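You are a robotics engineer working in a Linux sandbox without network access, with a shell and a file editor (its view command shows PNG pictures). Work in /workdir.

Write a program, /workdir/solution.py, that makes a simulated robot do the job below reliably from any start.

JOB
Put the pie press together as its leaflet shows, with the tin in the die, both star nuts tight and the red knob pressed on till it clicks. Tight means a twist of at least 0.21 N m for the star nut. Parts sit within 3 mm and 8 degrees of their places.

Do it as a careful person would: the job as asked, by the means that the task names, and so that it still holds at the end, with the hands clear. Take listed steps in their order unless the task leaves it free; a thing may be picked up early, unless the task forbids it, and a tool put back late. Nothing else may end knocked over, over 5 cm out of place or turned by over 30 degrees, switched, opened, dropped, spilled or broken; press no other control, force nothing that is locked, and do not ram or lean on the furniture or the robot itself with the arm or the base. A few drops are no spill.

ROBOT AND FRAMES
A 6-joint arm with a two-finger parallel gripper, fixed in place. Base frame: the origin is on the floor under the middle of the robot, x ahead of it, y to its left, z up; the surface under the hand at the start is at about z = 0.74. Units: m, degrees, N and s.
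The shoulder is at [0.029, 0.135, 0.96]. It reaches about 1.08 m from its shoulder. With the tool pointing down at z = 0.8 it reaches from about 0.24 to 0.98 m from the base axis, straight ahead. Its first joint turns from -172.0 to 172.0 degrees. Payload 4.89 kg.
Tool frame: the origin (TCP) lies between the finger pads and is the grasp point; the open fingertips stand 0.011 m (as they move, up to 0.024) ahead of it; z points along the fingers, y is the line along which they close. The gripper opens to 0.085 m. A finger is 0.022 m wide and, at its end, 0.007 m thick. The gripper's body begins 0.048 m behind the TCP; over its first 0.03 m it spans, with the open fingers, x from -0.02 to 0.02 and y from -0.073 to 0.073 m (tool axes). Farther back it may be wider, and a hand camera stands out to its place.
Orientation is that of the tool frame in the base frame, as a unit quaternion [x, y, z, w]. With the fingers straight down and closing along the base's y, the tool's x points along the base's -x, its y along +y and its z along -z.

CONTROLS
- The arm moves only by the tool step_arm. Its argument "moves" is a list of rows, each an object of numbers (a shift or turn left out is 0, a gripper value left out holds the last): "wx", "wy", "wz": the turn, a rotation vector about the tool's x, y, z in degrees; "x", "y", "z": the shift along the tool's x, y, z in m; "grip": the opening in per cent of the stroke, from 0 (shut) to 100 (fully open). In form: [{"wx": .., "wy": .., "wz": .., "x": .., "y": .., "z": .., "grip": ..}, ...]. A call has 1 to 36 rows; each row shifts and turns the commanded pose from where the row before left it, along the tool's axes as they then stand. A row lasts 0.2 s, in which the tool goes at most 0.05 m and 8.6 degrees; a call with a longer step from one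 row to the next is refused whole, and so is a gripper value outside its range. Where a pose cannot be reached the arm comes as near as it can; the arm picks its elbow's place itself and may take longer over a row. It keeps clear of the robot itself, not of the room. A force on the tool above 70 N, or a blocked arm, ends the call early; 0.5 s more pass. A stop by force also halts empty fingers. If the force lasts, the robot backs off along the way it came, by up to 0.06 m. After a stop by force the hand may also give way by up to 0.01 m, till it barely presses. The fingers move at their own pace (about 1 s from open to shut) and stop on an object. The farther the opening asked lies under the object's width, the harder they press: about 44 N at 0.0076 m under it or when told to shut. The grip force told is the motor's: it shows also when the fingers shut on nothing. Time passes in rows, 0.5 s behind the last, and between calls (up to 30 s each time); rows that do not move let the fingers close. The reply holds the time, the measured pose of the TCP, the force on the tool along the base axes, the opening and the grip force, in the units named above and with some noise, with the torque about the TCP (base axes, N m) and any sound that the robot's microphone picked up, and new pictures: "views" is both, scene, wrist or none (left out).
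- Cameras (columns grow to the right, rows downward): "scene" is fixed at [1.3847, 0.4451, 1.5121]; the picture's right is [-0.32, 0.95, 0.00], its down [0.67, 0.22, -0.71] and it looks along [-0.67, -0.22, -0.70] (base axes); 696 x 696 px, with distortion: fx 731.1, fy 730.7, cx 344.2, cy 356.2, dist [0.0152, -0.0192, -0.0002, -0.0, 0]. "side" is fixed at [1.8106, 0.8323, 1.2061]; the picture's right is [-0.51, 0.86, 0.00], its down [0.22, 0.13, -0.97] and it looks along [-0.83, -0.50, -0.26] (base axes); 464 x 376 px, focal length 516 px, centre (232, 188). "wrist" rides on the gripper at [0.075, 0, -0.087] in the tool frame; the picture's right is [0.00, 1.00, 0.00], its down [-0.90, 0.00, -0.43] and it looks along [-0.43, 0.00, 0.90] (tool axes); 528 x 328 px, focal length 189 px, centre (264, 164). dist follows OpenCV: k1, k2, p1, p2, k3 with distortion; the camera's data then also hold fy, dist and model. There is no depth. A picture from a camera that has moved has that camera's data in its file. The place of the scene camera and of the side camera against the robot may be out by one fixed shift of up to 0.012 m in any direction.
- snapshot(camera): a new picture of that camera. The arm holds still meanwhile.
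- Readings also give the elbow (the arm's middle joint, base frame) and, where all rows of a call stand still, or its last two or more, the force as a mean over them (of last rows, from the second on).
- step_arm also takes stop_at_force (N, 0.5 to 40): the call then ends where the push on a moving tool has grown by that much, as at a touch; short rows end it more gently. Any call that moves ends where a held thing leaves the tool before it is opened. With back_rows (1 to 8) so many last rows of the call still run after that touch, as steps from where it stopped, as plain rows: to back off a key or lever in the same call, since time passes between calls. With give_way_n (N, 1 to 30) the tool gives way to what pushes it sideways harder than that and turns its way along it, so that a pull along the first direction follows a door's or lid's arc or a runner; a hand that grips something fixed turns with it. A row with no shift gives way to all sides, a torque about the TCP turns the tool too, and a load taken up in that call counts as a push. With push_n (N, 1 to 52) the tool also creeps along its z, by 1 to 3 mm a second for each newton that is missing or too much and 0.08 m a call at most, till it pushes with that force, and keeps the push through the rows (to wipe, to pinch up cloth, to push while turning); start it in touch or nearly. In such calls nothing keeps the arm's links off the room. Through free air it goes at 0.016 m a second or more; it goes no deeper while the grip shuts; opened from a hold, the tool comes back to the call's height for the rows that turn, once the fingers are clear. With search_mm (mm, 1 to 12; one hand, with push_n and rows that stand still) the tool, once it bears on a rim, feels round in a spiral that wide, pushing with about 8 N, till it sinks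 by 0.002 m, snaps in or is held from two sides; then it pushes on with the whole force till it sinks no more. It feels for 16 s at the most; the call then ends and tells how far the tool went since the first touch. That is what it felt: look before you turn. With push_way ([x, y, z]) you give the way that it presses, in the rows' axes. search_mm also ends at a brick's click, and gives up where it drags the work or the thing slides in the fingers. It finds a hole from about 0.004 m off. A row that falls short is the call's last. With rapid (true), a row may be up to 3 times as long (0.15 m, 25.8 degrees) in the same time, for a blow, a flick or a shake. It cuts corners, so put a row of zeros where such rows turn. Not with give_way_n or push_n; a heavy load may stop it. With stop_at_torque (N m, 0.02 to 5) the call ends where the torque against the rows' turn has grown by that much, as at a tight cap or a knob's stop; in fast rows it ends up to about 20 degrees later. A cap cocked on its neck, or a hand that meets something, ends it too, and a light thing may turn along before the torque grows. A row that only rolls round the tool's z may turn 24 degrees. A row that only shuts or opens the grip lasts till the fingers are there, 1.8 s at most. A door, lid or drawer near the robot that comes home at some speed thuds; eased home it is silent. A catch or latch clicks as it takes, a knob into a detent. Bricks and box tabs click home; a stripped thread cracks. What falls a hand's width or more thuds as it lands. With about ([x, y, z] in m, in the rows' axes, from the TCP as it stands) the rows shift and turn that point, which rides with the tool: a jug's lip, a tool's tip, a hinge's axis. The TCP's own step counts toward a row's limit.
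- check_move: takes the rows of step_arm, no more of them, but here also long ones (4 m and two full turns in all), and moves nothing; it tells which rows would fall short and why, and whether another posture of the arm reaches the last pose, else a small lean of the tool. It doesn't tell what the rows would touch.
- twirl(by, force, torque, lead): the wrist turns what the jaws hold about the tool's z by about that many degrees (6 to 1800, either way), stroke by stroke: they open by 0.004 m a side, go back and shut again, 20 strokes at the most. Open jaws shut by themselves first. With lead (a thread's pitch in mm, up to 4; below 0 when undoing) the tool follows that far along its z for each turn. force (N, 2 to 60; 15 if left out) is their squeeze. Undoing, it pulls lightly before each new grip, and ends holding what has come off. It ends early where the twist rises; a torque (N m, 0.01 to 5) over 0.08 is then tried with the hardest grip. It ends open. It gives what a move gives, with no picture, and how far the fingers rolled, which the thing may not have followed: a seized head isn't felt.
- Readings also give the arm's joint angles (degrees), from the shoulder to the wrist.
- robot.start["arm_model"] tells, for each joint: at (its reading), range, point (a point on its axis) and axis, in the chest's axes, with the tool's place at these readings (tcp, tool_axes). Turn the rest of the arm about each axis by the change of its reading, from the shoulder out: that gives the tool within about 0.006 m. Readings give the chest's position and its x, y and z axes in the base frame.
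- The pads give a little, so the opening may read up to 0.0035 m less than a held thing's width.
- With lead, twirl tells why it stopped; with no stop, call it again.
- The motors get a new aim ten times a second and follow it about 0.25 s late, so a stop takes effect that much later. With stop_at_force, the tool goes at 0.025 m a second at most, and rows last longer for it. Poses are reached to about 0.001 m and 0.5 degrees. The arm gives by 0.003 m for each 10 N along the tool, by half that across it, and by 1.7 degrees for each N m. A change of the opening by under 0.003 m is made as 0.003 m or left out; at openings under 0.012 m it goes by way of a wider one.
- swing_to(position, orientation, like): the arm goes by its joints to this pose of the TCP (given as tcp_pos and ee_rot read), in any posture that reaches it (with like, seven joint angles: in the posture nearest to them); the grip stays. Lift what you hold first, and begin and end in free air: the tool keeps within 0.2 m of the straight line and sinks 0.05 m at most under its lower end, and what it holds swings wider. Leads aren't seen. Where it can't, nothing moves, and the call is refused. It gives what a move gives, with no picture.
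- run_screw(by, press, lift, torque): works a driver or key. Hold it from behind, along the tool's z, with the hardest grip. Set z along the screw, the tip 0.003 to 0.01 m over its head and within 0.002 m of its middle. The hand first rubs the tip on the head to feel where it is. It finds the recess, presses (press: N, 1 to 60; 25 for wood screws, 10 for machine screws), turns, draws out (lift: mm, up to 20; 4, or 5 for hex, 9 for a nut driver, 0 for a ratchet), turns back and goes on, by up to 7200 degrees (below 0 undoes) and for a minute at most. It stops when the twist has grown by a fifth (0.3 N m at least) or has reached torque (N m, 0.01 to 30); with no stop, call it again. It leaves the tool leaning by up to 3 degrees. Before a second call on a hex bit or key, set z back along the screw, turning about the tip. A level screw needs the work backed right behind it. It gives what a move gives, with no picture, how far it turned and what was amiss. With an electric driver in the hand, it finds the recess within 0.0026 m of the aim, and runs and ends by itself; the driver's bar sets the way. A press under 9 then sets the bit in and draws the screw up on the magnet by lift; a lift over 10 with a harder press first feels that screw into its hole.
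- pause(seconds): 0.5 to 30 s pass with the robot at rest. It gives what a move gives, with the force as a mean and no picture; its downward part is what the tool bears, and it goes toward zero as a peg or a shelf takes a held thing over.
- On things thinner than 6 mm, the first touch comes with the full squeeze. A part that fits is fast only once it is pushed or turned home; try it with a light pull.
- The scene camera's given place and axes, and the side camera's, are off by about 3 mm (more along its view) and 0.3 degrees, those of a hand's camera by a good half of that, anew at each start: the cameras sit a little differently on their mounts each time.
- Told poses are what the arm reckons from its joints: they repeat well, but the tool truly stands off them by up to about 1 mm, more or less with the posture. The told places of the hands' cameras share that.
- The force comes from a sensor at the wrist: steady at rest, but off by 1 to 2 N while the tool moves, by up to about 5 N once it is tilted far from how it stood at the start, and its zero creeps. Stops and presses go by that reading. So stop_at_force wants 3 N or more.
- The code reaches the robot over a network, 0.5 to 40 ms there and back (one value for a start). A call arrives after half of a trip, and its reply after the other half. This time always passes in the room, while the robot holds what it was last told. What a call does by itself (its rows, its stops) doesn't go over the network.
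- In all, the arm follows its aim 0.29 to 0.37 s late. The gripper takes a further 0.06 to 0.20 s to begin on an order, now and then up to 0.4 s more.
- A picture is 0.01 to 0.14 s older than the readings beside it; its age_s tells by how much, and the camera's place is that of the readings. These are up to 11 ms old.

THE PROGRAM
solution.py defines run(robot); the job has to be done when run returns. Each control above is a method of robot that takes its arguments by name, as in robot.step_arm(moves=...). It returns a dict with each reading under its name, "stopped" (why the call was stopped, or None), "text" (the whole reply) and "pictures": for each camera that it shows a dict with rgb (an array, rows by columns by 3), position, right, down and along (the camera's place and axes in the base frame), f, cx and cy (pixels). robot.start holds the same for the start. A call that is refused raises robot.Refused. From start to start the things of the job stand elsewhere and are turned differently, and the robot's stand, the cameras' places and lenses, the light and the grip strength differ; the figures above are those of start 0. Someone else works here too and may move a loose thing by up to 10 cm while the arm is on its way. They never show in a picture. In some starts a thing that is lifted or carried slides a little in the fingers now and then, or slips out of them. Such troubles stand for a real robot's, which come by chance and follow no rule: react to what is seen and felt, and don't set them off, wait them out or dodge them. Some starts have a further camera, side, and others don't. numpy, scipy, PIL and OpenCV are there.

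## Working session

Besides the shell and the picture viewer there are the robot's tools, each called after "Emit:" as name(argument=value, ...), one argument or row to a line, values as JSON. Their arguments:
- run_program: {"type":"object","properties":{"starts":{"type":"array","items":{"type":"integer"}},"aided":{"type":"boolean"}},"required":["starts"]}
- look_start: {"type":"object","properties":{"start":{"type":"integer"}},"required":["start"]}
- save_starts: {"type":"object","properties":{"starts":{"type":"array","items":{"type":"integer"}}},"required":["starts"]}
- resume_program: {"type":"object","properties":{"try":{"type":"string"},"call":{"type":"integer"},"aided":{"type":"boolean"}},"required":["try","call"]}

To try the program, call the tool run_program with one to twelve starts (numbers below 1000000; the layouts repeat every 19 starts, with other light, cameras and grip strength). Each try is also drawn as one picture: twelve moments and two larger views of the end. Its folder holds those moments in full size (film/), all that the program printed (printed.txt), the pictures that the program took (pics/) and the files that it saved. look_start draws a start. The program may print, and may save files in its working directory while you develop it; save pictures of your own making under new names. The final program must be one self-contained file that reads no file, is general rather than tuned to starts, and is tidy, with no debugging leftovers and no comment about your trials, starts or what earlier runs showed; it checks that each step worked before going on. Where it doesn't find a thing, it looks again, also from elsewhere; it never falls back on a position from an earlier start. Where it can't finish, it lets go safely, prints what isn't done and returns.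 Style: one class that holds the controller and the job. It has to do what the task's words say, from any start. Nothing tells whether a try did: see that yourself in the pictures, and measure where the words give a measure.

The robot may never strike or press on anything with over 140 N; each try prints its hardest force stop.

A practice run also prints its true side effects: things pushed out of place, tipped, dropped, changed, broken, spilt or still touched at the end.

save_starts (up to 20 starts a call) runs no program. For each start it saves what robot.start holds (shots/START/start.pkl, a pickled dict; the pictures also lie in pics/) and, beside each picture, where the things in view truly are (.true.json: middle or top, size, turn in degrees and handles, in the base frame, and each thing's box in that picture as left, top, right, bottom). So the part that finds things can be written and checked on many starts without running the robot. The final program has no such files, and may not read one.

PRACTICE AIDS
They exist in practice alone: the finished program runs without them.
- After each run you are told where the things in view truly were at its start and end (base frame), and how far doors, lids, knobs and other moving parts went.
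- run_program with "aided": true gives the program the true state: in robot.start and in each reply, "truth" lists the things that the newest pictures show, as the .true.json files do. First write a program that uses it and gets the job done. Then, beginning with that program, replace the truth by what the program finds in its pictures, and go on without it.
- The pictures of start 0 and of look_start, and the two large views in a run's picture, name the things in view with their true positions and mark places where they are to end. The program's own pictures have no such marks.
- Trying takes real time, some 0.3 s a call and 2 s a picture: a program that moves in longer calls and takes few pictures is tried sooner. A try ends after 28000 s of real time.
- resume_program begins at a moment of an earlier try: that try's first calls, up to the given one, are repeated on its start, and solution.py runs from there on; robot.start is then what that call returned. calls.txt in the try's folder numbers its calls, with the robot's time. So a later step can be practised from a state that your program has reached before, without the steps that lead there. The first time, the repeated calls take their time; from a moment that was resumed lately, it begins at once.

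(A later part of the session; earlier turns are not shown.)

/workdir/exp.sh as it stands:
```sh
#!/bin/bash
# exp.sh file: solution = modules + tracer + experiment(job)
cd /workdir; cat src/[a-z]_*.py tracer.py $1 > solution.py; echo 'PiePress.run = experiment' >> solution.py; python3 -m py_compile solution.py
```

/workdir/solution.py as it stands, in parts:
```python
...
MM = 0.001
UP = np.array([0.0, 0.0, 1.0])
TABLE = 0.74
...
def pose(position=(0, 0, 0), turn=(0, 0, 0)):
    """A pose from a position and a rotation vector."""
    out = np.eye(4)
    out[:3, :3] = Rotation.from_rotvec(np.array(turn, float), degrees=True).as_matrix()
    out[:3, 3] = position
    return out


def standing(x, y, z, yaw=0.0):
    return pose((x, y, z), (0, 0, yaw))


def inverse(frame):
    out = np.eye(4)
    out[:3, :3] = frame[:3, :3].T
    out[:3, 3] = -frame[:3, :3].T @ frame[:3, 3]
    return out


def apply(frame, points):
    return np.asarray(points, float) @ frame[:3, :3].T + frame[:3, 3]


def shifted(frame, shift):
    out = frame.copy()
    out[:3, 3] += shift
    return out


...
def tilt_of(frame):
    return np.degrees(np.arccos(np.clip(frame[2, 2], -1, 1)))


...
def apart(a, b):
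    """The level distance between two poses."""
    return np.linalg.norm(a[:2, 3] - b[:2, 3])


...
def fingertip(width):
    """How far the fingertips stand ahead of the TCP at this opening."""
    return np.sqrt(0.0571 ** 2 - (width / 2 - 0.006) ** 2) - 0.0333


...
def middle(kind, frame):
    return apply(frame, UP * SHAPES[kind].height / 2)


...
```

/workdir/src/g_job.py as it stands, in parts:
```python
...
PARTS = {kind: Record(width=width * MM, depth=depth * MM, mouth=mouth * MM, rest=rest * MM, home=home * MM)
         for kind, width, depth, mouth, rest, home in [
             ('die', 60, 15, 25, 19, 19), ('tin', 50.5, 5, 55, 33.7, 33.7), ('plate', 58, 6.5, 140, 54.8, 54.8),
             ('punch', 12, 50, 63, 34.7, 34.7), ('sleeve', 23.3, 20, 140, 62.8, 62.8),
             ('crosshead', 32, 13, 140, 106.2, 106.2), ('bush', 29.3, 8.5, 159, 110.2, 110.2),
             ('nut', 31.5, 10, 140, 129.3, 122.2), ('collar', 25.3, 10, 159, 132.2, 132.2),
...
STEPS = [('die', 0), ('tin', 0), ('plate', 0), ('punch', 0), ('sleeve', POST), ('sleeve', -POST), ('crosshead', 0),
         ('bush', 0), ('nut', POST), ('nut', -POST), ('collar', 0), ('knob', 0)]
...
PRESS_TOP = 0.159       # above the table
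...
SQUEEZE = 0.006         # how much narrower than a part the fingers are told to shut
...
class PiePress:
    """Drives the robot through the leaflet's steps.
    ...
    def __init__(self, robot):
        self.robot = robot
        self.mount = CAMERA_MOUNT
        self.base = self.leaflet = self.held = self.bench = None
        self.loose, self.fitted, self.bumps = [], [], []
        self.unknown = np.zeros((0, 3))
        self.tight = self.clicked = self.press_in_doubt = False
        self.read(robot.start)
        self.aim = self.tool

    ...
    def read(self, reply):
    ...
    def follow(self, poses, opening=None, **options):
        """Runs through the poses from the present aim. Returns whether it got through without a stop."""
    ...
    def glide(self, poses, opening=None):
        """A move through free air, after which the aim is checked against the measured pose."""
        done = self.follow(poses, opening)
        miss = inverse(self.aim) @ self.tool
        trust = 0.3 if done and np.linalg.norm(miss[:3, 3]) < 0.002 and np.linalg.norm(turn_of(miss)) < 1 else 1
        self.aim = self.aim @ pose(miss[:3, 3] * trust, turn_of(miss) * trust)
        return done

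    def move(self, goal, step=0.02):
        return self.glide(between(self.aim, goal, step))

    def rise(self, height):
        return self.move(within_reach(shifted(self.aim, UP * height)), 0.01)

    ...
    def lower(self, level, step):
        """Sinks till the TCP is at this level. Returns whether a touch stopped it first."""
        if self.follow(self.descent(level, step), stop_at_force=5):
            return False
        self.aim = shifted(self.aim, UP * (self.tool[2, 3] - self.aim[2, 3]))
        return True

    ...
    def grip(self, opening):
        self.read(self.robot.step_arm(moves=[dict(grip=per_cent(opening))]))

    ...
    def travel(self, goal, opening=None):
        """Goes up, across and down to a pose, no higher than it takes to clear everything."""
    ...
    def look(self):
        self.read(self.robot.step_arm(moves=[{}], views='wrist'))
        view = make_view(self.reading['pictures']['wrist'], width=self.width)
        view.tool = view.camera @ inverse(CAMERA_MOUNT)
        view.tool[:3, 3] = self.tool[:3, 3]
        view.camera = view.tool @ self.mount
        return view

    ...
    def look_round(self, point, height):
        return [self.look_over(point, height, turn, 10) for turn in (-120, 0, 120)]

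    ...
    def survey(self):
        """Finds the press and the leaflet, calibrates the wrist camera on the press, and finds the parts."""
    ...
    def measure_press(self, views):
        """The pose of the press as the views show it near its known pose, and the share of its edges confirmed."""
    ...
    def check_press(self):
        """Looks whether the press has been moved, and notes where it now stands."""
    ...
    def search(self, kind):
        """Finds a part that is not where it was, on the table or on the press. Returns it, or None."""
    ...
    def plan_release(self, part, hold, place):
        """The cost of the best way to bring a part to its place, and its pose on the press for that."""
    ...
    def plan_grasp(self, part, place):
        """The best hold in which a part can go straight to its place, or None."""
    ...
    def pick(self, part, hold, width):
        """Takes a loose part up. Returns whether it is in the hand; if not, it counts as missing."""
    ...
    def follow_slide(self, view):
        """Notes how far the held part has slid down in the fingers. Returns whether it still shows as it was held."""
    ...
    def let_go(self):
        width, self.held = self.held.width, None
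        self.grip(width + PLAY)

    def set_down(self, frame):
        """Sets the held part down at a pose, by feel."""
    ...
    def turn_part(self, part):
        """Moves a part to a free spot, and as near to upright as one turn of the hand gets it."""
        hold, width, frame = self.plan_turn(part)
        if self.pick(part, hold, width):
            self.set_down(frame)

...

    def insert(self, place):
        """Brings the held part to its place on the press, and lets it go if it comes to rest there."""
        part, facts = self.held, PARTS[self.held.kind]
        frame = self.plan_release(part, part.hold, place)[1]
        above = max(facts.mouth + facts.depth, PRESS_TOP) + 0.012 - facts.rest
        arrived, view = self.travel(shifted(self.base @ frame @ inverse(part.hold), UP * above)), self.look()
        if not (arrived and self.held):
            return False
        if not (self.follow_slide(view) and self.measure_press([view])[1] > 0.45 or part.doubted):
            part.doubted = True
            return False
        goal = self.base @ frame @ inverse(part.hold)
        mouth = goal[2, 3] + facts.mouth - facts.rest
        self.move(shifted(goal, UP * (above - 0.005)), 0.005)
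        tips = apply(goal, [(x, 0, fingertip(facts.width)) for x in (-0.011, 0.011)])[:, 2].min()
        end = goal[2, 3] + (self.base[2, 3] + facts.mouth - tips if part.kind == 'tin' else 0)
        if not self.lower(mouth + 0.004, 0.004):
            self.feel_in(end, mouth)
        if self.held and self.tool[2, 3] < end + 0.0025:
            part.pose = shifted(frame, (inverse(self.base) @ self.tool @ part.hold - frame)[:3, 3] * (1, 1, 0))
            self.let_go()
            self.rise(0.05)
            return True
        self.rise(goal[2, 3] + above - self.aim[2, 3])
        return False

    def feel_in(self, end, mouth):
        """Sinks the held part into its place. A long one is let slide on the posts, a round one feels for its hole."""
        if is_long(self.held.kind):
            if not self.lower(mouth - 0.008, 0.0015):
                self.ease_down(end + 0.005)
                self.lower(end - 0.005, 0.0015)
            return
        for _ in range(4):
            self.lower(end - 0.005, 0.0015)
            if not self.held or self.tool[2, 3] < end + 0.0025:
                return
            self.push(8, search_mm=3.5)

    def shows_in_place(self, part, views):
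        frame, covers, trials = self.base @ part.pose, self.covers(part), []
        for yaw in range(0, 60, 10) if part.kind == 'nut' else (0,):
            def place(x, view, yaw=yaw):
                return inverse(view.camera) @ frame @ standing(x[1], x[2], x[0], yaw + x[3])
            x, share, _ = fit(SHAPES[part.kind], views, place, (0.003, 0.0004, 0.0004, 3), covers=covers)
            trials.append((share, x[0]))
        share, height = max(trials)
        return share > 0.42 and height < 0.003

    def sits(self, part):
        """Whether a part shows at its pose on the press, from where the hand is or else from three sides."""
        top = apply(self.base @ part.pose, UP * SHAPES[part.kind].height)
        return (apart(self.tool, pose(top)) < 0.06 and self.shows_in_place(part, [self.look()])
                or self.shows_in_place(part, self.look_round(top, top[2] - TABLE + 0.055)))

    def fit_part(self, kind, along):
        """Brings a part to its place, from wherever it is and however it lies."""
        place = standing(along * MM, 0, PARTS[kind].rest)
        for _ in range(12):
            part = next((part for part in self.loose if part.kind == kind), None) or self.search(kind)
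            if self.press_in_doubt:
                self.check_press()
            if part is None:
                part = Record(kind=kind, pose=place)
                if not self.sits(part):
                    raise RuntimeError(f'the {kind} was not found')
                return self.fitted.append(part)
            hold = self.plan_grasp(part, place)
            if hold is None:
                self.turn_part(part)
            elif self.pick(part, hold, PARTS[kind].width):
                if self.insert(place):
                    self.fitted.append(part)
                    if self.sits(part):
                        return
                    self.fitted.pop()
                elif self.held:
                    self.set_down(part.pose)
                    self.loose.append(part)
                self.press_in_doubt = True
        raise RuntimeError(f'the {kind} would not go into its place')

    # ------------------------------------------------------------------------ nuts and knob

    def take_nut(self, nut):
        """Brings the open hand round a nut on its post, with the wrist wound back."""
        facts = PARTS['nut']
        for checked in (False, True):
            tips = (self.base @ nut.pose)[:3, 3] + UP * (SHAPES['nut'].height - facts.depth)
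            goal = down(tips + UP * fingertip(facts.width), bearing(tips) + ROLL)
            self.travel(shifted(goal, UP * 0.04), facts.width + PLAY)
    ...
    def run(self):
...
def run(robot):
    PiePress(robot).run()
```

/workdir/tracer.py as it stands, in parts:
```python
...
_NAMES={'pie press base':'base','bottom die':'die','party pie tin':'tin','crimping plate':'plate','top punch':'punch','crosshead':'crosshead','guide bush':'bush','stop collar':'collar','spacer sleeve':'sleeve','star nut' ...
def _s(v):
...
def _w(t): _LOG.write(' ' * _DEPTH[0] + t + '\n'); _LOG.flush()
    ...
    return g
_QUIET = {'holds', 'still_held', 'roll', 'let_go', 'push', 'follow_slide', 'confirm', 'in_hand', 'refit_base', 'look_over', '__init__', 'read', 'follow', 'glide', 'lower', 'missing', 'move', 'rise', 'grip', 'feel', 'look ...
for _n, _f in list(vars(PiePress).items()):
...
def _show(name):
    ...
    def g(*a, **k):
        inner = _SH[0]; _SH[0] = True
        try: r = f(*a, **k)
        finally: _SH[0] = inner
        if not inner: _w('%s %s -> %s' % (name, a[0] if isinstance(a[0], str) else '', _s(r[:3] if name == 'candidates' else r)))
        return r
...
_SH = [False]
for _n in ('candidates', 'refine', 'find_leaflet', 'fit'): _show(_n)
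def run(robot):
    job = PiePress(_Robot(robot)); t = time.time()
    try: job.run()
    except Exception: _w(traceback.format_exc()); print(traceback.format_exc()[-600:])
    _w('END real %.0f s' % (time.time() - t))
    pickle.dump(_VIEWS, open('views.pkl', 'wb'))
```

```bash
cd /workdir && python3 - <<'E'
p='/workdir/src/g_job.py'; s=open(p).read()
def rep(a,b):
    global s
    assert s.count(a)==1,a
    s=s.replace(a,b)
a=s.index("    def insert(self, place):"); b=s.index("    def feel_in(")
s=s[:a]+'''    def insert(self, place):
        """Brings the held part to its place, and lets it go if it comes to rest there. Returns the place as felt."""
        part, facts = self.held, PARTS[self.held.kind]
        frame = self.plan_release(part, part.hold, place)[1]
        above = max(facts.mouth + facts.depth, PRESS_TOP) + 0.012 - facts.rest
        arrived, view = self.travel(shifted(self.base @ frame @ inverse(part.hold), UP * above)), self.look()
        if not (arrived and self.held):
            return frame
        if not (self.follow_slide(view) and self.measure_press([view])[1] > 0.45 or part.doubted):
            part.doubted = True
            return frame
        goal = self.base @ frame @ inverse(part.hold)
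        mouth = goal[2, 3] + facts.mouth - facts.rest
        tips = apply(goal, [(x, 0, fingertip(facts.width)) for x in (-0.011, 0.011)])[:, 2].min()
        end = goal[2, 3] + (self.base[2, 3] + facts.mouth - tips if part.kind == 'tin' else 0)
        self.move(shifted(goal, UP * (above - 0.005)), 0.005)
        if not self.lower(mouth + 0.004, 0.004):
            self.feel_in(end, mouth)
        if self.held and self.tool[2, 3] < end + 0.0025:
            frame = shifted(frame, (inverse(self.base) @ self.tool @ part.hold - frame)[:3, 3] * (1, 1, 0))
            self.let_go()
        self.rise(goal[2, 3] + above - self.aim[2, 3] if self.held else 0.05)
        return frame

'''+s[b:]
a=s.index("    def fit_part(self"); b=s.index("    # ------------------------------------------------------------------------ nuts and knob")
s=s[:a]+'''    def fit_part(self, kind, along):
        """Brings a part to its place, from wherever it is and however it lies."""
        place, press_in_doubt = standing(along * MM, 0, PARTS[kind].rest), False
        for _ in range(12):
            part = next((part for part in self.loose if part.kind == kind), None) or self.search(kind)
            if part is None:
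                raise RuntimeError(f'the {kind} was not found')
            if press_in_doubt:
                self.check_press()
            hold, press_in_doubt = self.plan_grasp(part, place), False
            if hold is None:
                self.turn_part(part)
            elif self.pick(part, hold, PARTS[kind].width):
                placed, press_in_doubt = Record(kind=kind, pose=self.insert(place)), True
                if self.held:
                    self.set_down(part.pose)
                    self.loose.append(part)
                elif apart(self.tool, self.base @ place) < 0.05 and self.sits(placed):
                    self.fitted.append(placed)
                    return
        raise RuntimeError(f'the {kind} would not go into its place')

'''+s[b:]
rep("        self.press_in_doubt = False\n","")
rep("self.tight = self.clicked = self.press_in_doubt = False","self.tight = self.clicked = False")
rep("return share > 0.42 and height < 0.003","return share > 0.5 and height < 0.003")
rep('''        return (apart(self.tool, pose(top)) < 0.06 and self.shows_in_place(part, [self.look()])
                or self.shows_in_place(part, self.look_round(top, top[2] - TABLE + 0.055)))''','''        return (self.shows_in_place(part, [self.look()])
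                or self.shows_in_place(part, self.look_round(top, top[2] - TABLE + 0.055)))''')
open(p,'w').write(s)

p='/workdir/tracer.py'; s=open(p).read()
rep("_QUIET = {","_QUIET = {'descent', 'clamp', 'is_known', 'likely_spots', 'free_spots', 'plan_setting_down', 'look_round', 'feel_in', 'ease_down', 'assemble', 'shows_in_place', 'measure_press', 'take_nut', ")
rep("for _n in ('candidates', 'refine', 'find_leaflet', 'fit'): _show(_n)","for _n in ('candidates', 'refine', 'find_leaflet', 'fit', 'fit_freely'): _show(_n)")
rep("if not inner: _w(","if not inner and r != []: _w(") if False else None
rep("        if not inner: _w(","        if not inner and not (name == 'candidates' and not r): _w(")
rep("    try: job.run()\n","    try: job.run(); _w('DONE fitted %d tight %s clicked %s' % (len(job.fitted), job.tight, job.clicked))\n")
open(p,'w').write(s)
E
cat > x4.py <<'E'
def drop_on_way(j, goal, rng):
    path = []; j.glide = lambda poses, opening=None: path.extend(poses) or True; _TRAVEL(j, goal); del j.glide
    top = [n for n, p in enumerate(path) if p[2, 3] > path[0][2, 3] + .03 or p[2, 3] > max(q[2, 3] for q in path) - .03]
    n = int(rng.choice(top)); w = j.held.width
    j.glide(path[:n - 1] if n > 1 else path[:1])
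    if j.held:
        _w('INJECT DROP ' + j.held.kind)
        j.follow(path[max(n - 1, 1):n + 2] or [path[-1]], w + .012); j.aim = j.tool; j.held = None
        j.grip(w - SQUEEZE)
    return False
_TRAVEL = PiePress.travel
def truth_of(j, kind):
    return [(t['centre'], t['tilt']) for t in j.robot.step_arm(moves=[{}], views='both')['truth'] if _NAMES.get(t['name']) == kind]
def experiment(j):
    import os, re
    start = int(re.search(r'start(\d+)', os.getcwd()).group(1)); rng = np.random.default_rng(start)
    j.survey()
    kinds = list(rng.permutation(['bush', 'knob', 'nut', 'sleeve', 'collar', 'punch', 'crosshead', 'die', 'bush', 'knob', 'nut', 'tin', 'plate']))[:6]
    for kind in map(str, kinds):
        try:
            place = standing(dict(STEPS)[kind] * MM, 0, PARTS[kind].rest)
            part = next((p for p in j.loose if p.kind == kind), None)
            if part is None or not j.pick(part, j.plan_grasp(part, place), PARTS[kind].width):
                _w('NOPICK'); j.search(kind); continue
            frame = j.plan_release(part, part.hold, place)[1]
            drop_on_way(j, shifted(j.base @ frame @ inverse(part.hold), UP * (.175 - PARTS[kind].rest)), rng)
            for n in range(6):
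                part = j.search(kind)
                _w('TRUTH %s %s found %s' % (kind, truth_of(j, kind), part and (_s(middle(kind, part.pose)), round(tilt_of(part.pose)))))
                if part is None or j.plan_grasp(part, place) is not None: break
                j.turn_part(part)
            _w('RESULT %s %s after %d' % (kind, 'lost' if part is None else 'ok' if n < 5 else 'loop', n))
        except RuntimeError as e:
            _w('RESULT %s ERR %s' % (kind, e))
        except Exception:
            _w('RESULT %s CRASH %s' % (kind, traceback.format_exc())); break
E
./exp.sh x4.py && python3 -m pyflakes solution.py 2>/dev/null | head
```

```text
(no output)
```

Emit:
run_program(
  starts=[0,2,4,7,9,13],
  aided=true,
)

```text
start 0: the program ran to its end; ended at 622 s after 241 calls; force stops 0; side effects: none; picture: runs/016_start0/film.png
truly, at the start (base frame, m): pie press base middle [0.721, 0.183, 0.81], turned 180.0 degrees; bottom die middle [0.892, 0.14, 0.758], turned 63.0 degrees; party pie tin middle [1.021, 0.079, 0.751], turned -23.0 degrees; crimping plate middle [0.933, 0.305, 0.756], turned 169.0 degrees; top punch middle [0.651, 0.037, 0.802], turned -112.0 degrees; crosshead middle [0.646, 0.37, 0.748], turned -177.0 degrees; guide bush middle [0.508, 0.004, 0.751], turned 119.0 degrees; stop collar middle [0.581, 0.269, 0.746], turned -45.0 degrees; spacer sleeve middle [0.93, 0.057, 0.761], turned 63.0 degrees; spacer sleeve middle [0.959, 0.219, 0.761], turned -143.0 degrees; star nut middle [0.797, 0.293, 0.748], turned 10.0 degrees; star nut middle [0.514, 0.214, 0.748], turned 7.0 degrees; palm knob middle [0.787, 0.029, 0.757], turned -135.0 degrees
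truly, at the end (base frame, m): pie press base middle [0.721, 0.183, 0.81], turned 180.0 degrees; bottom die middle [0.549, 0.169, 0.758], turned 123.0 degrees; party pie tin middle [1.021, 0.079, 0.751], turned -23.0 degrees; crimping plate middle [0.933, 0.306, 0.756], turned 169.0 degrees; top punch middle [0.65, 0.038, 0.802], turned -124.0 degrees; crosshead middle [0.646, 0.37, 0.748], turned -177.0 degrees; guide bush middle [0.508, 0.004, 0.751], turned 119.0 degrees; stop collar middle [0.78, 0.304, 0.746], turned -19.0 degrees; spacer sleeve middle [0.93, 0.057, 0.761], turned 63.0 degrees; spacer sleeve middle [0.915, 0.267, 0.761], turned -174.0 degrees; star nut middle [0.671, 0.199, 0.767], turned 2.0 degrees; star nut middle [0.511, 0.216, 0.748], turned 7.0 degrees; palm knob middle [0.787, 0.029, 0.757], turned -135.0 degrees; plate rest middle [0.933, 0.305, 0.746], turned 169.0 degrees; white pastry box lid flap middle [1.062, 0.235, 0.741], turned to 0.0 degrees (shut 90.0, open 0.0); white pastry box right lid wing middle [1.157, 0.332, 0.741], turned to 0.0 degrees (shut 90.0, open 0.0)
truly, parts that move: white pastry box lid flap turns from 90 (shut) to 0 (open) degrees: 0 at the start, 0 to 0 on the way, 0 at the end; white pastry box lid turns from 90 (shut) to 0 (open) degrees: 0 at the start, 0 to 0 on the way, 0 at the end; white pastry box right lid wing turns from 90 (shut) to 0 (open) degrees: 0 at the start, 0 to 0 on the way, 0 at the end; white pastry box left lid wing turns from 90 (shut) to 0 (open) degrees: 0 at the start, 0 to 0 on the way, 0 at the end

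start 2: the program ran to its end; ended at 886 s after 309 calls; force stops 0; side effects: press nut on the floor; press crosshead was dropped, not set down; press die was dropped, not set down; press bush was dropped, not set down; picture: runs/016_start2/film.png
truly, at the start (base frame, m): pie press base middle [0.653, 0.114, 0.81], turned 180.0 degrees; bottom die middle [0.737, -0.032, 0.758], turned 15.0 degrees; party pie tin middle [0.846, 0.002, 0.751], turned -140.0 degrees; crimping plate middle [0.863, 0.196, 0.756], turned 170.0 degrees; top punch middle [0.624, -0.021, 0.802], turned -107.0 degrees; crosshead middle [0.495, 0.312, 0.748], turned -178.0 degrees; guide bush middle [0.687, 0.231, 0.751], turned -96.0 degrees; stop collar middle [0.532, -0.069, 0.746], turned -51.0 degrees; spacer sleeve middle [0.832, 0.111, 0.761], turned -140.0 degrees; spacer sleeve middle [0.928, 0.114, 0.761], turned -154.0 degrees; star nut middle [0.481, 0.008, 0.748], turned -56.0 degrees; star nut middle [0.454, 0.156, 0.748], turned 51.0 degrees; palm knob middle [0.588, 0.233, 0.757], turned 102.0 degrees
truly, at the end (base frame, m): 
truly, parts that move: white pastry box lid flap turns from 90 (shut) to 0 (open) degrees: 0 at the start, 0 to 0 on the way, 0 at the end; white pastry box lid turns from 90 (shut) to 0 (open) degrees: 0 at the start, 0 to 0 on the way, 0 at the end; white pastry box left lid wing turns from 90 (shut) to 0 (open) degrees: 0 at the start, 0 to 0 on the way, 0 at the end; white pastry box right lid wing turns from 90 (shut) to 0 (open) degrees: 0 at the start, 0 to 0 on the way, 0 at the end

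start 4: the program ran to its end; ended at 639 s after 260 calls; force stops 0; side effects: press plate was dropped, not set down; press bush was dropped, not set down; press die was dropped, not set down; picture: runs/016_start4/film.png
truly, at the start (base frame, m): pie press base middle [0.607, 0.157, 0.81], turned -171.0 degrees; bottom die middle [0.782, 0.173, 0.758], turned -31.0 degrees; party pie tin middle [0.871, -0.011, 0.751], turned 43.0 degrees; crimping plate middle [0.758, 0.323, 0.756], turned -180.0 degrees; top punch middle [0.435, 0.078, 0.802], turned 61.0 degrees; crosshead middle [0.466, 0.341, 0.748], turned -178.0 degrees; guide bush middle [0.441, 0.257, 0.751], turned -31.0 degrees; stop collar middle [0.514, 0.277, 0.746], turned -86.0 degrees; spacer sleeve middle [0.792, -0.018, 0.761], turned -17.0 degrees; spacer sleeve middle [0.701, 0.012, 0.761], turned -85.0 degrees; star nut middle [0.598, 0.293, 0.748], turned 42.0 degrees; star nut middle [0.593, 0.035, 0.748], turned 69.0 degrees; palm knob middle [0.52, 0.013, 0.757], turned -179.0 degrees; plate rest middle [0.758, 0.323, 0.746], turned -180.0 degrees
truly, at the end (base frame, m): pie press base middle [0.607, 0.157, 0.81], turned -171.0 degrees; bottom die middle [0.802, 0.135, 0.758], turned -105.0 degrees; party pie tin middle [0.871, -0.011, 0.751], turned 43.0 degrees; crimping plate middle [0.73, 0.298, 0.756], turned -178.0 degrees; top punch middle [0.435, 0.078, 0.802], turned 61.0 degrees; crosshead middle [0.466, 0.341, 0.748], turned -178.0 degrees; guide bush middle [0.442, 0.256, 0.751], turned -19.0 degrees; stop collar middle [0.514, 0.277, 0.746], turned -86.0 degrees; spacer sleeve middle [0.792, -0.018, 0.761], turned -17.0 degrees; spacer sleeve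 middle [0.701, 0.012, 0.761], turned -85.0 degrees; star nut middle [0.598, 0.293, 0.748], turned 42.0 degrees; star nut middle [0.447, -0.005, 0.756], turned -19.0 degrees; palm knob middle [0.511, 0.037, 0.757], turned 68.0 degrees; white pastry box lid flap middle [0.912, 0.235, 0.741], turned to 0.0 degrees (shut 90.0, open 0.0); plate rest middle [0.758, 0.324, 0.746], turned -180.0 degrees; white pastry box left lid wing middle [1.007, 0.138, 0.741], turned to 0.0 degrees (shut 90.0, open 0.0)
truly, parts that move: white pastry box lid flap turns from 90 (shut) to 0 (open) degrees: 0 at the start, 0 to 0 on the way, 0 at the end; white pastry box lid turns from 90 (shut) to 0 (open) degrees: 0 at the start, 0 to 0 on the way, 0 at the end; white pastry box left lid wing turns from 90 (shut) to 0 (open) degrees: 0 at the start, 0 to 0 on the way, 0 at the end; white pastry box right lid wing turns from 90 (shut) to 0 (open) degrees: 0 at the start, 0 to 0 on the way, 0 at the end

start 7: the program ran to its end; ended at 1007 s after 370 calls; force stops 0; side effects: press crosshead was dropped, not set down; press bush was dropped, not set down; press die was dropped, not set down; picture: runs/016_start7/film.png
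truly, at the start (base frame, m): pie press base middle [0.477, -0.617, 0.81], turned -11.0 degrees; bottom die middle [0.615, -0.756, 0.758], turned -154.0 degrees; party pie tin middle [0.654, -0.659, 0.751], turned 73.0 degrees; crimping plate middle [0.668, -0.467, 0.756], turned 167.0 degrees; top punch middle [0.255, -0.78, 0.802], turned -13.0 degrees; crosshead middle [0.307, -0.471, 0.748], turned -179.0 degrees; guide bush middle [0.277, -0.538, 0.751], turned 146.0 degrees; stop collar middle [0.528, -0.478, 0.746], turned 179.0 degrees; spacer sleeve middle [0.812, -0.713, 0.761], turned -17.0 degrees; spacer sleeve middle [0.704, -0.57, 0.761], turned -97.0 degrees; star nut middle [0.326, -0.747, 0.748], turned 61.0 degrees; star nut middle [0.529, -0.765, 0.748], turned -55.0 degrees; palm knob middle [0.256, -0.684, 0.757], turned 63.0 degrees
truly, at the end (base frame, m): pie press base middle [0.477, -0.617, 0.81], turned -11.0 degrees; bottom die middle [0.33, -0.654, 0.758], turned -51.0 degrees; party pie tin middle [0.708, -0.638, 0.751], turned 34.0 degrees; crimping plate middle [0.668, -0.467, 0.756], turned 167.0 degrees; top punch middle [0.255, -0.78, 0.802], turned -13.0 degrees; crosshead middle [0.334, -0.502, 0.748], turned 175.0 degrees; guide bush middle [0.433, -0.759, 0.751], turned 156.0 degrees; stop collar middle [0.421, -0.42, 0.752], turned -31.0 degrees; spacer sleeve middle [0.812, -0.713, 0.761], turned -17.0 degrees; spacer sleeve middle [0.704, -0.57, 0.761], turned -97.0 degrees; star nut middle [0.326, -0.747, 0.748], turned 61.0 degrees; star nut middle [0.529, -0.765, 0.748], turned -55.0 degrees; palm knob middle [0.481, -0.477, 0.757], turned -22.0 degrees; plate rest middle [0.668, -0.467, 0.746], turned 167.0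 degrees; white pastry box lid flap middle [0.812, -0.565, 0.741], turned to 0.0 degrees (shut 90.0, open 0.0); white pastry box right lid wing middle [0.907, -0.468, 0.741], turned to 0.0 degrees (shut 90.0, open 0.0)
truly, parts that move: white pastry box lid flap turns from 90 (shut) to 0 (open) degrees: 0 at the start, 0 to 0 on the way, 0 at the end; white pastry box left lid wing turns from 90 (shut) to 0 (open) degrees: 0 at the start, 0 to 0 on the way, 0 at the end; white pastry box right lid wing turns from 90 (shut) to 0 (open) degrees: 0 at the start, 0 to 0 on the way, 0 at the end; white pastry box lid turns from 90 (shut) to 0 (open) degrees: 0 at the start, 0 to 0 on the way, 0 at the end

start 9: the program ran to its end; ended at 884 s after 347 calls; force stops 0; side effects: none; picture: runs/016_start9/film.png
truly, at the start (base frame, m): pie press base middle [0.63, 0.075, 0.81], turned -180.0 degrees; bottom die middle [0.797, 0.017, 0.758], turned 149.0 degrees; party pie tin middle [0.904, -0.012, 0.751], turned 155.0 degrees; crimping plate middle [0.768, 0.244, 0.756], turned 176.0 degrees; top punch middle [0.484, 0.15, 0.802], turned -177.0 degrees; crosshead middle [0.509, 0.245, 0.748], turned 179.0 degrees; guide bush middle [0.563, 0.295, 0.751], turned 179.0 degrees; stop collar middle [0.523, -0.03, 0.746], turned -112.0 degrees; spacer sleeve middle [0.783, 0.096, 0.761], turned 57.0 degrees; spacer sleeve middle [0.905, 0.072, 0.761], turned 37.0 degrees; star nut middle [0.457, -0.034, 0.748], turned -103.0 degrees; star nut middle [0.387, -0.094, 0.748], turned -95.0 degrees; palm knob middle [0.566, 0.172, 0.757], turned 129.0 degrees; pie press leaflet middle [0.609, -0.233, 0.873], turned 178.0 degrees
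truly, at the end (base frame, m): pie press base middle [0.63, 0.075, 0.81], turned -180.0 degrees; bottom die middle [0.784, -0.025, 0.758], turned -21.0 degrees; party pie tin middle [0.885, -0.095, 0.751], turned 148.0 degrees; crimping plate middle [0.768, 0.244, 0.756], turned 176.0 degrees; top punch middle [0.484, 0.15, 0.802], turned -177.0 degrees; crosshead middle [0.508, 0.246, 0.748], turned -179.0 degrees; guide bush middle [0.563, 0.295, 0.751], turned 179.0 degrees; stop collar middle [0.523, -0.03, 0.746], turned -112.0 degrees; spacer sleeve middle [0.783, 0.096, 0.761], turned 57.0 degrees; spacer sleeve middle [0.905, 0.072, 0.761], turned 37.0 degrees; star nut middle [0.428, 0.019, 0.748], turned 165.0 degrees; star nut middle [0.43, -0.066, 0.755], turned -30.0 degrees; palm knob middle [0.565, 0.172, 0.757], turned 135.0 degrees; pie press leaflet middle [0.606, -0.294, 0.873], turned 177.0 degrees
truly, parts that move: white pastry box lid flap turns from 90 (shut) to 0 (open) degrees: 0 at the start, 0 to 0 on the way, 0 at the end; white pastry box lid turns from 90 (shut) to 0 (open) degrees: 0 at the start, 0 to 0 on the way, 0 at the end; white pastry box left lid wing turns from 90 (shut) to 0 (open) degrees: 0 at the start, 0 to 0 on the way, 0 at the end

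start 13: the program ran to its end; ended at 651 s after 243 calls; force stops 0; side effects: press die was dropped, not set down; press punch was dropped, not set down; press bush was dropped, not set down; picture: runs/016_start13/film.png
truly, at the start (base frame, m): pie press base middle [0.68, 0.125, 0.81], turned 180.0 degrees; bottom die middle [0.835, 0.145, 0.758], turned -130.0 degrees; party pie tin middle [0.747, 0.002, 0.751], turned 96.0 degrees; crimping plate middle [0.805, 0.303, 0.756], turned 173.0 degrees; top punch middle [0.516, 0.17, 0.802], turned 112.0 degrees; crosshead middle [0.593, 0.301, 0.748], turned -180.0 degrees; guide bush middle [0.509, -0.04, 0.751], turned 180.0 degrees; stop collar middle [0.517, 0.046, 0.746], turned -33.0 degrees; spacer sleeve middle [0.861, 0.064, 0.761], turned 154.0 degrees; spacer sleeve middle [0.793, 0.227, 0.761], turned -86.0 degrees; star nut middle [0.605, 0.225, 0.748], turned 128.0 degrees; star nut middle [0.44, 0.115, 0.748], turned -154.0 degrees; palm knob middle [0.622, 0.002, 0.757], turned 160.0 degrees; pie press leaflet middle [0.79, -0.194, 0.873], turned -177.0 degrees
truly, at the end (base frame, m): pie press base middle [0.68, 0.125, 0.81], turned -180.0 degrees; bottom die middle [0.971, 0.146, 0.759], turned -90.0 degrees; party pie tin middle [0.747, 0.002, 0.751], turned 96.0 degrees; crimping plate middle [0.805, 0.303, 0.756], turned 173.0 degrees; top punch middle [0.679, 0.124, 0.821], turned 112.0 degrees; crosshead middle [0.592, 0.3, 0.748], turned -176.0 degrees; guide bush middle [0.5, 0.188, 0.751], turned 32.0 degrees; stop collar middle [0.537, 0.044, 0.746], turned -31.0 degrees; spacer sleeve middle [0.875, 0.017, 0.751], turned -162.0 degrees; spacer sleeve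 middle [0.793, 0.227, 0.761], turned -86.0 degrees; star nut middle [0.605, 0.225, 0.748], turned 128.0 degrees; star nut middle [0.44, 0.115, 0.748], turned -154.0 degrees; palm knob middle [0.646, -0.056, 0.757], turned 159.0 degrees; white pastry box lid flap middle [1.013, 0.185, 0.742], turned to -0.0 degrees (shut 90.0, open 0.0); white pastry box left lid wing middle [1.108, 0.088, 0.742], turned to 0.0 degrees (shut 90.0, open 0.0); white pastry box lid middle [1.111, 0.185, 0.742], turned to 0.0 degrees (shut 90.0, open 0.0)
truly, parts that move: white pastry box lid flap turns from 90 (shut) to 0 (open) degrees: 0 at the start, 0 to 0 on the way, -0 at the end; white pastry box left lid wing turns from 90 (shut) to 0 (open) degrees: 0 at the start, 0 to 0 on the way, 0 at the end; white pastry box lid turns from 90 (shut) to 0 (open) degrees: 0 at the start, 0 to 0 on the way, 0 at the end; white pastry box right lid wing turns from 90 (shut) to 0 (open) degrees: 0 at the start, 0 to 0 on the way, 0 at the end
```

```bash
cd /workdir && for r in runs/016_start*; do echo == $r; grep -E "^(TRUTH|RESULT|NOPICK|END)|left the tool" $r/log.txt | sed -E 's/np.float64//g; s/TRUTH //' | cut -c1-150; done
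```

```text
== runs/016_start0
nut [([0.797, 0.293, 0.748], 0), ([0.511, 0.216, 0.748], 0)] found ('[0.5104, 0.2161, 0.7446]', 0)
RESULT nut ok after 0
nut [([0.671, 0.199, 0.767], 0), ([0.511, 0.216, 0.748], 0)] found ('[1.15, 0.03384, 0.7789]', 168)
RESULT nut ERR the nut lies where the hand cannot take it
die [([0.895, 0.228, 0.758], 180)] found ('[0.8946, 0.2285, 0.7547]', 180)
die [([0.549, 0.169, 0.758], 0)] found ('[0.549, 0.1689, 0.7547]', 0)
RESULT die ok after 1
collar [([0.586, 0.271, 0.752], 90)] found ('[0.5851, 0.2715, 0.7494]', 90)
collar [([0.78, 0.304, 0.746], 180)] found ('[0.7805, 0.3038, 0.7426]', 0)
RESULT collar ok after 1
punch [([0.65, 0.038, 0.802], 0)] found ('[0.6496, 0.03792, 0.7986]', 0)
RESULT punch ok after 0
NOPICK
END real 635 s
== runs/016_start13
crosshead [([0.592, 0.3, 0.748], 0)] found ('[0.5911, 0.3004, 0.7442]', 0)
RESULT crosshead ok after 0
NOPICK
punch [([0.679, 0.124, 0.821], 0)] found ('[0.6789, 0.1248, 0.8181]', 0)
RESULT punch ok after 0
bush [([0.639, 0.101, 0.771], 63)] found ('[0.6386, 0.1015, 0.7691]', 63)
bush [([0.501, 0.186, 0.754], 90)] found ('[0.5008, 0.1863, 0.7511]', 90)
bush [([0.5, 0.188, 0.751], 0)] found ('[0.4995, 0.1881, 0.7474]', 0)
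RESULT bush ok after 2
collar [([0.537, 0.044, 0.746], 0)] found ('[0.5365, 0.0441, 0.7423]', 0)
RESULT collar ok after 0
die [([0.971, 0.146, 0.759], 5)] found ('[0.9701, 0.1462, 0.7544]', 0)
RESULT die ok after 0
END real 676 s
== runs/016_start2
nut [([0.482, 0.007, 0.748], 0), ([0.454, 0.156, 0.748], 0)] found ('[0.4819, 0.00677, 0.7443]', 0)
RESULT nut ok after 0
nut [([0.482, 0.007, 0.748], 0), ([0.083, 1.4, 0.008], 180)] found ('[0.8132, 0.1291, 0.8577]', 90)
nut [([0.482, 0.007, 0.748], 0), ([0.083, 1.4, 0.008], 180)] found ('[1.143, 0.01933, 0.7718]', 90)
RESULT nut ERR the nut lies where the hand cannot take it
die [] found ('[0.6723, -0.0859, 0.7544]', 180)
die [([0.734, -0.026, 0.758], 180)] found ('[0.7339, -0.02533, 0.7544]', 180)
die [([0.471, 0.177, 0.77], 90)] found ('[0.4704, 0.1773, 0.7661]', 90)
die [([0.477, 0.181, 0.758], 0)] found ('[0.4765, 0.1808, 0.7544]', 0)
RESULT die ok after 3
bush [([0.695, 0.256, 0.754], 90)] found ('[0.6952, 0.2562, 0.751]', 90)
bush [([0.688, 0.237, 0.751], 0)] found ('[0.6876, 0.238, 0.7473]', 0)
RESULT bush ok after 1
crosshead [([0.533, 0.283, 0.756], 90)] found ('[0.5327, 0.2837, 0.7525]', 90)
crosshead [] found ('[0.4971, 0.2884, 0.7442]', 0)
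RESULT crosshead ok after 1
NOPICK
END real 936 s
== runs/016_start4
knob [([0.646, -0.004, 0.758], 62)] found ('[0.6457, -0.00486, 0.7548]', 64)
knob [([0.827, 0.079, 0.757], 0)] found ('[0.8266, 0.07875, 0.7543]', 0)
RESULT knob ok after 1
knob [([0.681, 0.044, 0.757], 180)] found ('[0.6802, 0.0436, 0.7543]', 180)
knob [([0.523, 0.042, 0.758], 62)] found ('[0.5232, 0.04154, 0.7548]', 64)
knob [([0.511, 0.037, 0.757], 0)] found ('[0.5109, 0.03692, 0.7543]', 0)
RESULT knob ok after 2
bush [([0.442, 0.256, 0.751], 0)] found ('[0.4411, 0.256, 0.7477]', 0)
RESULT bush ok after 0
NOPICK
plate [([0.73, 0.298, 0.756], 0)] found ('[0.7297, 0.2969, 0.7538]', 0)
RESULT plate ok after 0
die [([0.736, 0.057, 0.758], 180)] found ('[0.7351, 0.05666, 0.7548]', 180)
die [([0.806, 0.142, 0.77], 90)] found ('[0.8055, 0.142, 0.7665]', 90)
die [([0.802, 0.135, 0.758], 0)] found ('[0.8018, 0.1346, 0.7548]', 0)
RESULT die ok after 2
END real 656 s
== runs/016_start7
crosshead [([0.334, -0.502, 0.748], 0)] found ('[0.3347, -0.5024, 0.745]', 0)
RESULT crosshead ok after 0
bush [] found ('[0.4109, -0.7031, 0.7481]', 180)
bush [([0.424, -0.762, 0.752], 63)] found ('[0.4239, -0.7623, 0.7502]', 63)
bush [([0.299, -0.598, 0.751], 0)] found ('[0.2995, -0.5985, 0.7481]', 0)
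RESULT bush ok after 2
bush [([0.368, -0.583, 0.751], 180)] found ('[0.3689, -0.5837, 0.7481]', 180)
bush [([0.435, -0.758, 0.754], 90)] found ('[0.4351, -0.7582, 0.7518]', 90)
bush [([0.433, -0.759, 0.751], 0)] found ('[0.4338, -0.7592, 0.7481]', 0)
RESULT bush ok after 2
die [([0.651, -0.683, 0.758], 180)] found ('[0.6521, -0.6833, 0.7552]', 180)
die [([0.33, -0.654, 0.758], 0)] found ('[0.331, -0.6544, 0.7552]', 0)
RESULT die ok after 1
collar [([0.52, -0.481, 0.752], 90)] found ('[0.5209, -0.4814, 0.75]', 90)
  #248 t672 st6 <531.8 -490.7 820.7 h-41.3 l35.0> F(1.6 -3.0 2.7) M(0.20 0.07 -0.12) w18.7 g0 stopped in row 6: the held thing left the tool; the comm
collar [([0.421, -0.42, 0.752], 90)] found ('[0.4199, -0.4219, 0.7509]', 80)
collar [([0.421, -0.42, 0.752], 90)] found ('[0.4314, -0.7222, 0.8748]', 98)
collar [([0.421, -0.42, 0.752], 90)] found ('[0.8343, -0.7416, 0.75]', 90)
RESULT collar ERR the collar lies where the hand cannot take it
knob [([0.251, -0.708, 0.76], 90)] found ('[0.2515, -0.7082, 0.7567]', 90)
   #314 t858 st21 <496.3 -474.8 821.1 h-60.1 l4.7> F(0.1 -0.1 -0.8) M(0.01 0.00 0.00) w28.9 g0 heard: thud | stopped in row 21: the held thing left th
knob [([0.533, -0.523, 0.757], 180)] found ('[0.5335, -0.5226, 0.7547]', 180)
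knob [([0.483, -0.469, 0.758], 62)] found ('[0.4831, -0.4692, 0.7552]', 64)
knob [([0.481, -0.477, 0.757], 0)] found ('[0.4814, -0.4777, 0.7547]', 0)
RESULT knob ok after 3
END real 1042 s
== runs/016_start9
nut [([0.496, -0.006, 0.748], 180), ([0.387, -0.094, 0.748], 0)] found ('[0.4959, -0.00643, 0.7446]', 180)
nut [([0.606, -0.046, 0.756], 90), ([0.387, -0.094, 0.748], 0)] found ('[0.6048, -0.04593, 0.7515]', 90)
nut [([0.606, -0.044, 0.755], 90), ([0.387, -0.094, 0.748], 0)] found ('[0.6049, -0.04461, 0.7517]', 90)
nut [([0.428, 0.019, 0.748], 0), ([0.387, -0.094, 0.748], 0)] found ('[0.4273, 0.01848, 0.7446]', 0)
RESULT nut ok after 3
knob [([0.565, 0.172, 0.757], 0)] found ('[0.5649, 0.1718, 0.7542]', 0)
RESULT knob ok after 0
crosshead [([0.508, 0.246, 0.748], 0)] found ('[0.5078, 0.2458, 0.7445]', 0)
RESULT crosshead ok after 0
die [([0.859, -0.137, 0.758], 180)] found ('[0.8583, -0.1365, 0.7547]', 180)
die [([0.685, -0.041, 0.77], 90)] found ('[0.685, -0.04078, 0.7664]', 90)
die [([0.784, -0.025, 0.758], 0)] found ('[0.7836, -0.02472, 0.7547]', 0)
RESULT die ok after 2
tin [([0.885, -0.095, 0.751], 0)] found ('[0.8841, -0.0949, 0.7469]', 0)
RESULT tin ok after 0
nut [([0.428, 0.019, 0.748], 0), ([0.561, -0.056, 0.756], 90)] found ('[0.5611, -0.05554, 0.7517]', 90)
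nut [([0.428, 0.019, 0.748], 0), ([0.609, -0.045, 0.755], 90)] found ('[0.6085, -0.04508, 0.7516]', 90)
nut [([0.428, 0.019, 0.748], 0), ([0.609, -0.044, 0.755], 90)] found ('[0.6085, -0.04441, 0.7516]', 90)
nut [([0.428, 0.019, 0.748], 0), ([0.61, -0.042, 0.755], 90)] found ('[0.6088, -0.04252, 0.7518]', 90)
nut [([0.428, 0.019, 0.748], 0), ([0.609, -0.041, 0.755], 90)] found ('[0.6086, -0.04143, 0.7517]', 90)
nut [([0.428, 0.019, 0.748], 0), ([0.609, -0.041, 0.755], 90)] found ('[0.6084, -0.04134, 0.7517]', 90)
RESULT nut loop after 5
END real 900 s
```

View /workdir/runs/016_start9/film.png

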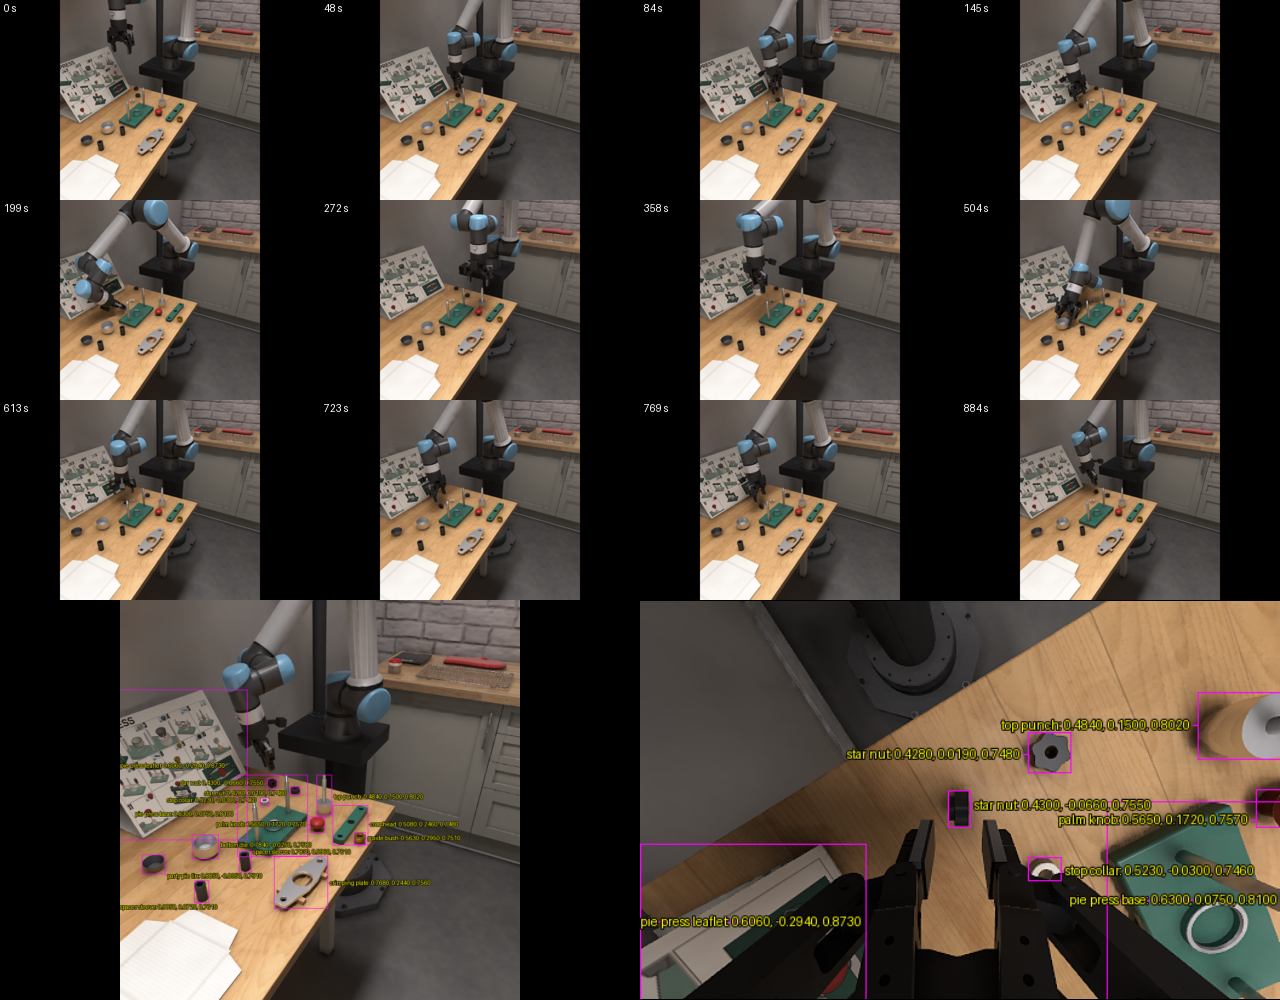

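```bash
cd /workdir && grep -n -E "turn_part|RESULT" runs/016_start9/log.txt | head -20; awk '/^turn_part/{c++} c==2||c==3' runs/016_start9/log.txt | grep -v -E "candidates|fit_freely|^ *travel" | cut -c1-175 | head -64
```

```text
93:turn_part nut
145:turn_part nut
185:turn_part nut
238:RESULT nut ok after 3
292:RESULT knob ok after 0
340:RESULT crosshead ok after 0
452:turn_part die
528:turn_part die
581:RESULT die ok after 2
631:RESULT tin ok after 0
683:turn_part nut
735:turn_part nut
775:turn_part nut
815:turn_part nut
855:turn_part nut
895:turn_part nut
919:RESULT nut loop after 5
turn_part nut
 plan_turn nut
 = (<9.4 0.0 25.4 h-32.3 l45.0> 0.0315 <608.8 -44.6 737.6 y11.9 t5.0>)
 pick nut <9.4 0.0 25.4 h-32.3 l45.0> 0.0315
   #62 t154 st22 <621.9 -45.4 823.1 h0.8 l45.3> F(1.1 -0.6 0.4) M(0.04 0.05 -0.09) w43.6 g0 
  V23 #63 <621.9 -45.4 823.0 h0.8 l45.4> 
  refine nut -> (<595.0 -45.8 751.5 y90.0 t90.0> 0.5234 137)
  #64 t158 st12 <619.9 -54.3 811.2 h0.1 l62.9> F(1.7 -0.3 1.7) M(-0.11 -0.09 0.07) w43.6 g0 the forearm leant on something, up to 6 N
  #65 t159 st14,force=5 <620.3 -54.9 802.4 h0.0 l62.9> F(2.1 -0.4 2.1) M(-0.08 -0.04 0.07) w43.6 g0 the forearm leant on something, up to 7 N | stopped in row 5: FORCE, as far
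  #66 t160 st2 <619.8 -53.9 819.6 h0.1 l62.9> F(1.9 -0.5 1.6) M(-0.10 -0.07 0.06) w43.6 g0 
 = False
search nut
  #67 t162 st5 <619.8 -54.3 940.5 h0.2 l62.8> F(2.0 -0.3 1.3) M(-0.09 -0.02 0.08) w43.6 g0 
  #68 t166 st15 <620.4 -53.7 940.2 h-19.3 l0.3> F(0.5 -0.1 -0.1) M(0.00 0.08 0.00) w84.8 g0 
 V24 #69 <620.4 -53.7 940.2 h-19.4 l0.3> 
 examine nut [0.6048, -0.04432, 0.7521] 0.04 0.07963
   #70 t174 st23 <605.0 -44.6 819.8 h-139.0 l10.1> F(0.1 0.0 0.4) M(-0.02 0.01 0.01) w84.8 g0 
  V25 #71 <605.0 -44.6 820.1 h-139.0 l10.0> 
   #72 t179 st18 <604.9 -44.3 819.6 h-18.6 l10.0> F(0.2 0.4 0.2) M(-0.05 0.05 0.00) w84.8 g0 
  V26 #73 <604.8 -44.3 819.7 h-18.8 l9.9> 
   #74 t184 st18 <604.7 -44.5 819.5 h101.2 l10.0> F(0.6 0.1 0.5) M(-0.01 0.09 0.02) w84.8 g0 
  V27 #75 <604.7 -44.5 819.5 h101.0 l10.1> 
 = <597.0 -43.9 751.7 y84.9 t90.0>
= nut
TRUTH nut [([0.606, -0.044, 0.755], 90), ([0.387, -0.094, 0.748], 0)] found ('[0.6049, -0.04461, 0.7517]', 90)
plan_grasp nut <-72.0 0.0 129.3 y0.0 t0.0>
turn_part nut
 plan_turn nut
 = (<9.4 -0.0 25.4 h-34.4 l45.0> 0.0315 <429.1 15.6 737.6 y-15.8 t5.0>)
 pick nut <9.4 -0.0 25.4 h-34.4 l45.0> 0.0315
   #77 t193 st23 <621.7 -46.3 823.0 h-4.9 l45.3> F(1.4 -0.1 0.6) M(-0.03 0.04 -0.02) w43.6 g0 
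  V28 #78 <621.8 -46.2 823.0 h-4.9 l45.3> 
  refine nut -> (<595.3 -43.3 751.7 y84.5 t90.0> 0.5849 136)
  #79 t195 st1 <620.4 -45.9 815.2 h-5.3 l45.3> F(1.3 -0.5 0.5) M(0.03 0.06 -0.05) w43.6 g0 
  #80 t199 st14,force=5 <620.4 -45.7 763.7 h-5.3 l45.2> F(1.1 -0.8 0.8) M(0.03 -0.02 -0.07) w43.6 g0 
  V29 #81 <620.4 -45.7 763.8 h-5.4 l45.3> 
  refine nut -> (<595.3 -43.3 751.7 y84.5 t90.0> 0.7062 135)
  #82 t202 st1 <620.4 -45.5 764.1 h-5.2 l45.3> F(1.4 -1.4 2.4) M(-0.07 0.07 0.00) w30.8 g26 
  V30 #83 <620.4 -45.4 764.1 h-5.4 l45.3> 
  refine nut -> (<595.3 -43.1 751.7 y84.5 t90.0> 0.6893 127)
  #84 t205 st7 <620.1 -45.3 823.9 h-5.3 l45.2> F(1.7 -0.4 0.2) M(0.00 0.11 -0.04) w30.8 g26 
 = True
 set_down <429.1 15.6 737.6 y-15.8 t5.0>
   #85 t209 st20 <424.2 24.4 793.9 h-59.8 l39.9> F(-0.2 0.4 -0.1) M(-0.06 0.02 0.01) w30.8 g25 
  #86 t214 st26,force=5 <423.8 24.4 765.2 h-59.8 l39.9> F(-0.2 0.5 -0.1) M(-0.09 -0.01 0.04) w30.8 g26 stopped in row 23: FORCE, as far along as the tool got
  #87 t216 st1 <423.8 24.4 765.1 h-59.8 l39.9> F(-0.2 0.4 -0.0) M(-0.07 -0.04 0.05) w44.0 g0 
  #88 t217 st3 <419.3 32.7 775.8 h-59.7 l39.9> F(0.0 0.4 -0.8) M(-0.12 -0.03 0.01) w44.0 g0 
  #89 t219 st5 <419.2 32.6 821.7 h-59.7 l39.9> F(0.4 0.5 -0.5) M(-0.14 0.03 -0.05) w44.0 g0 
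search nut
  #90 t220 st5 <418.5 33.2 940.4 h-59.7 l39.9> F(-0.5 0.4 -0.4) M(-0.10 -0.05 0.03) w44.0 g0 
  #91 t223 st11 <418.6 32.9 940.1 h-16.7 l0.2> F(0.8 -0.1 0.0) M(0.01 0.11 0.00) w85.2 g0 
 V31 #92 <418.6 32.9 940.1 h-16.8 l0.1> 
 examine nut [0.4272, 0.01869, 0.7446] 0.04 0.07963
   #93 t231 st23 <427.9 18.1 819.8 h-138.7 l10.0> F(0.7 -0.4 0.4) M(0.05 0.09 0.00) w85.2 g0 
  V32 #94 <427.7 18.2 819.8 h-138.8 l9.9> 
   #95 t236 st18 <427.4 18.2 839.2 h-18.5 l10.2> F(-0.1 -0.6 -0.3) M(0.08 0.00 0.03) w85.2 g0 
  V33 #96 <427.5 18.2 839.5 h-18.7 l10.1> 
   #97 t242 st18 <427.5 18.5 820.0 h101.7 l9.6> F(0.7 -0.6 0.2) M(0.07 0.11 0.03) w85.2 g0 
  V34 #98 <427.5 18.5 820.0 h101.5 l9.6> 
 = <427.3 18.5 736.7 y45.0 t0.0>
= nut
TRUTH nut [([0.428, 0.019, 0.748], 0), ([0.387, -0.094, 0.748], 0)] found ('[0.4273, 0.01848, 0.7446]', 0)
plan_grasp nut <-72.0 0.0 129.3 y0.0 t0.0>
= <0.0 0.0 28.8 h-60.0 l0.0>
```

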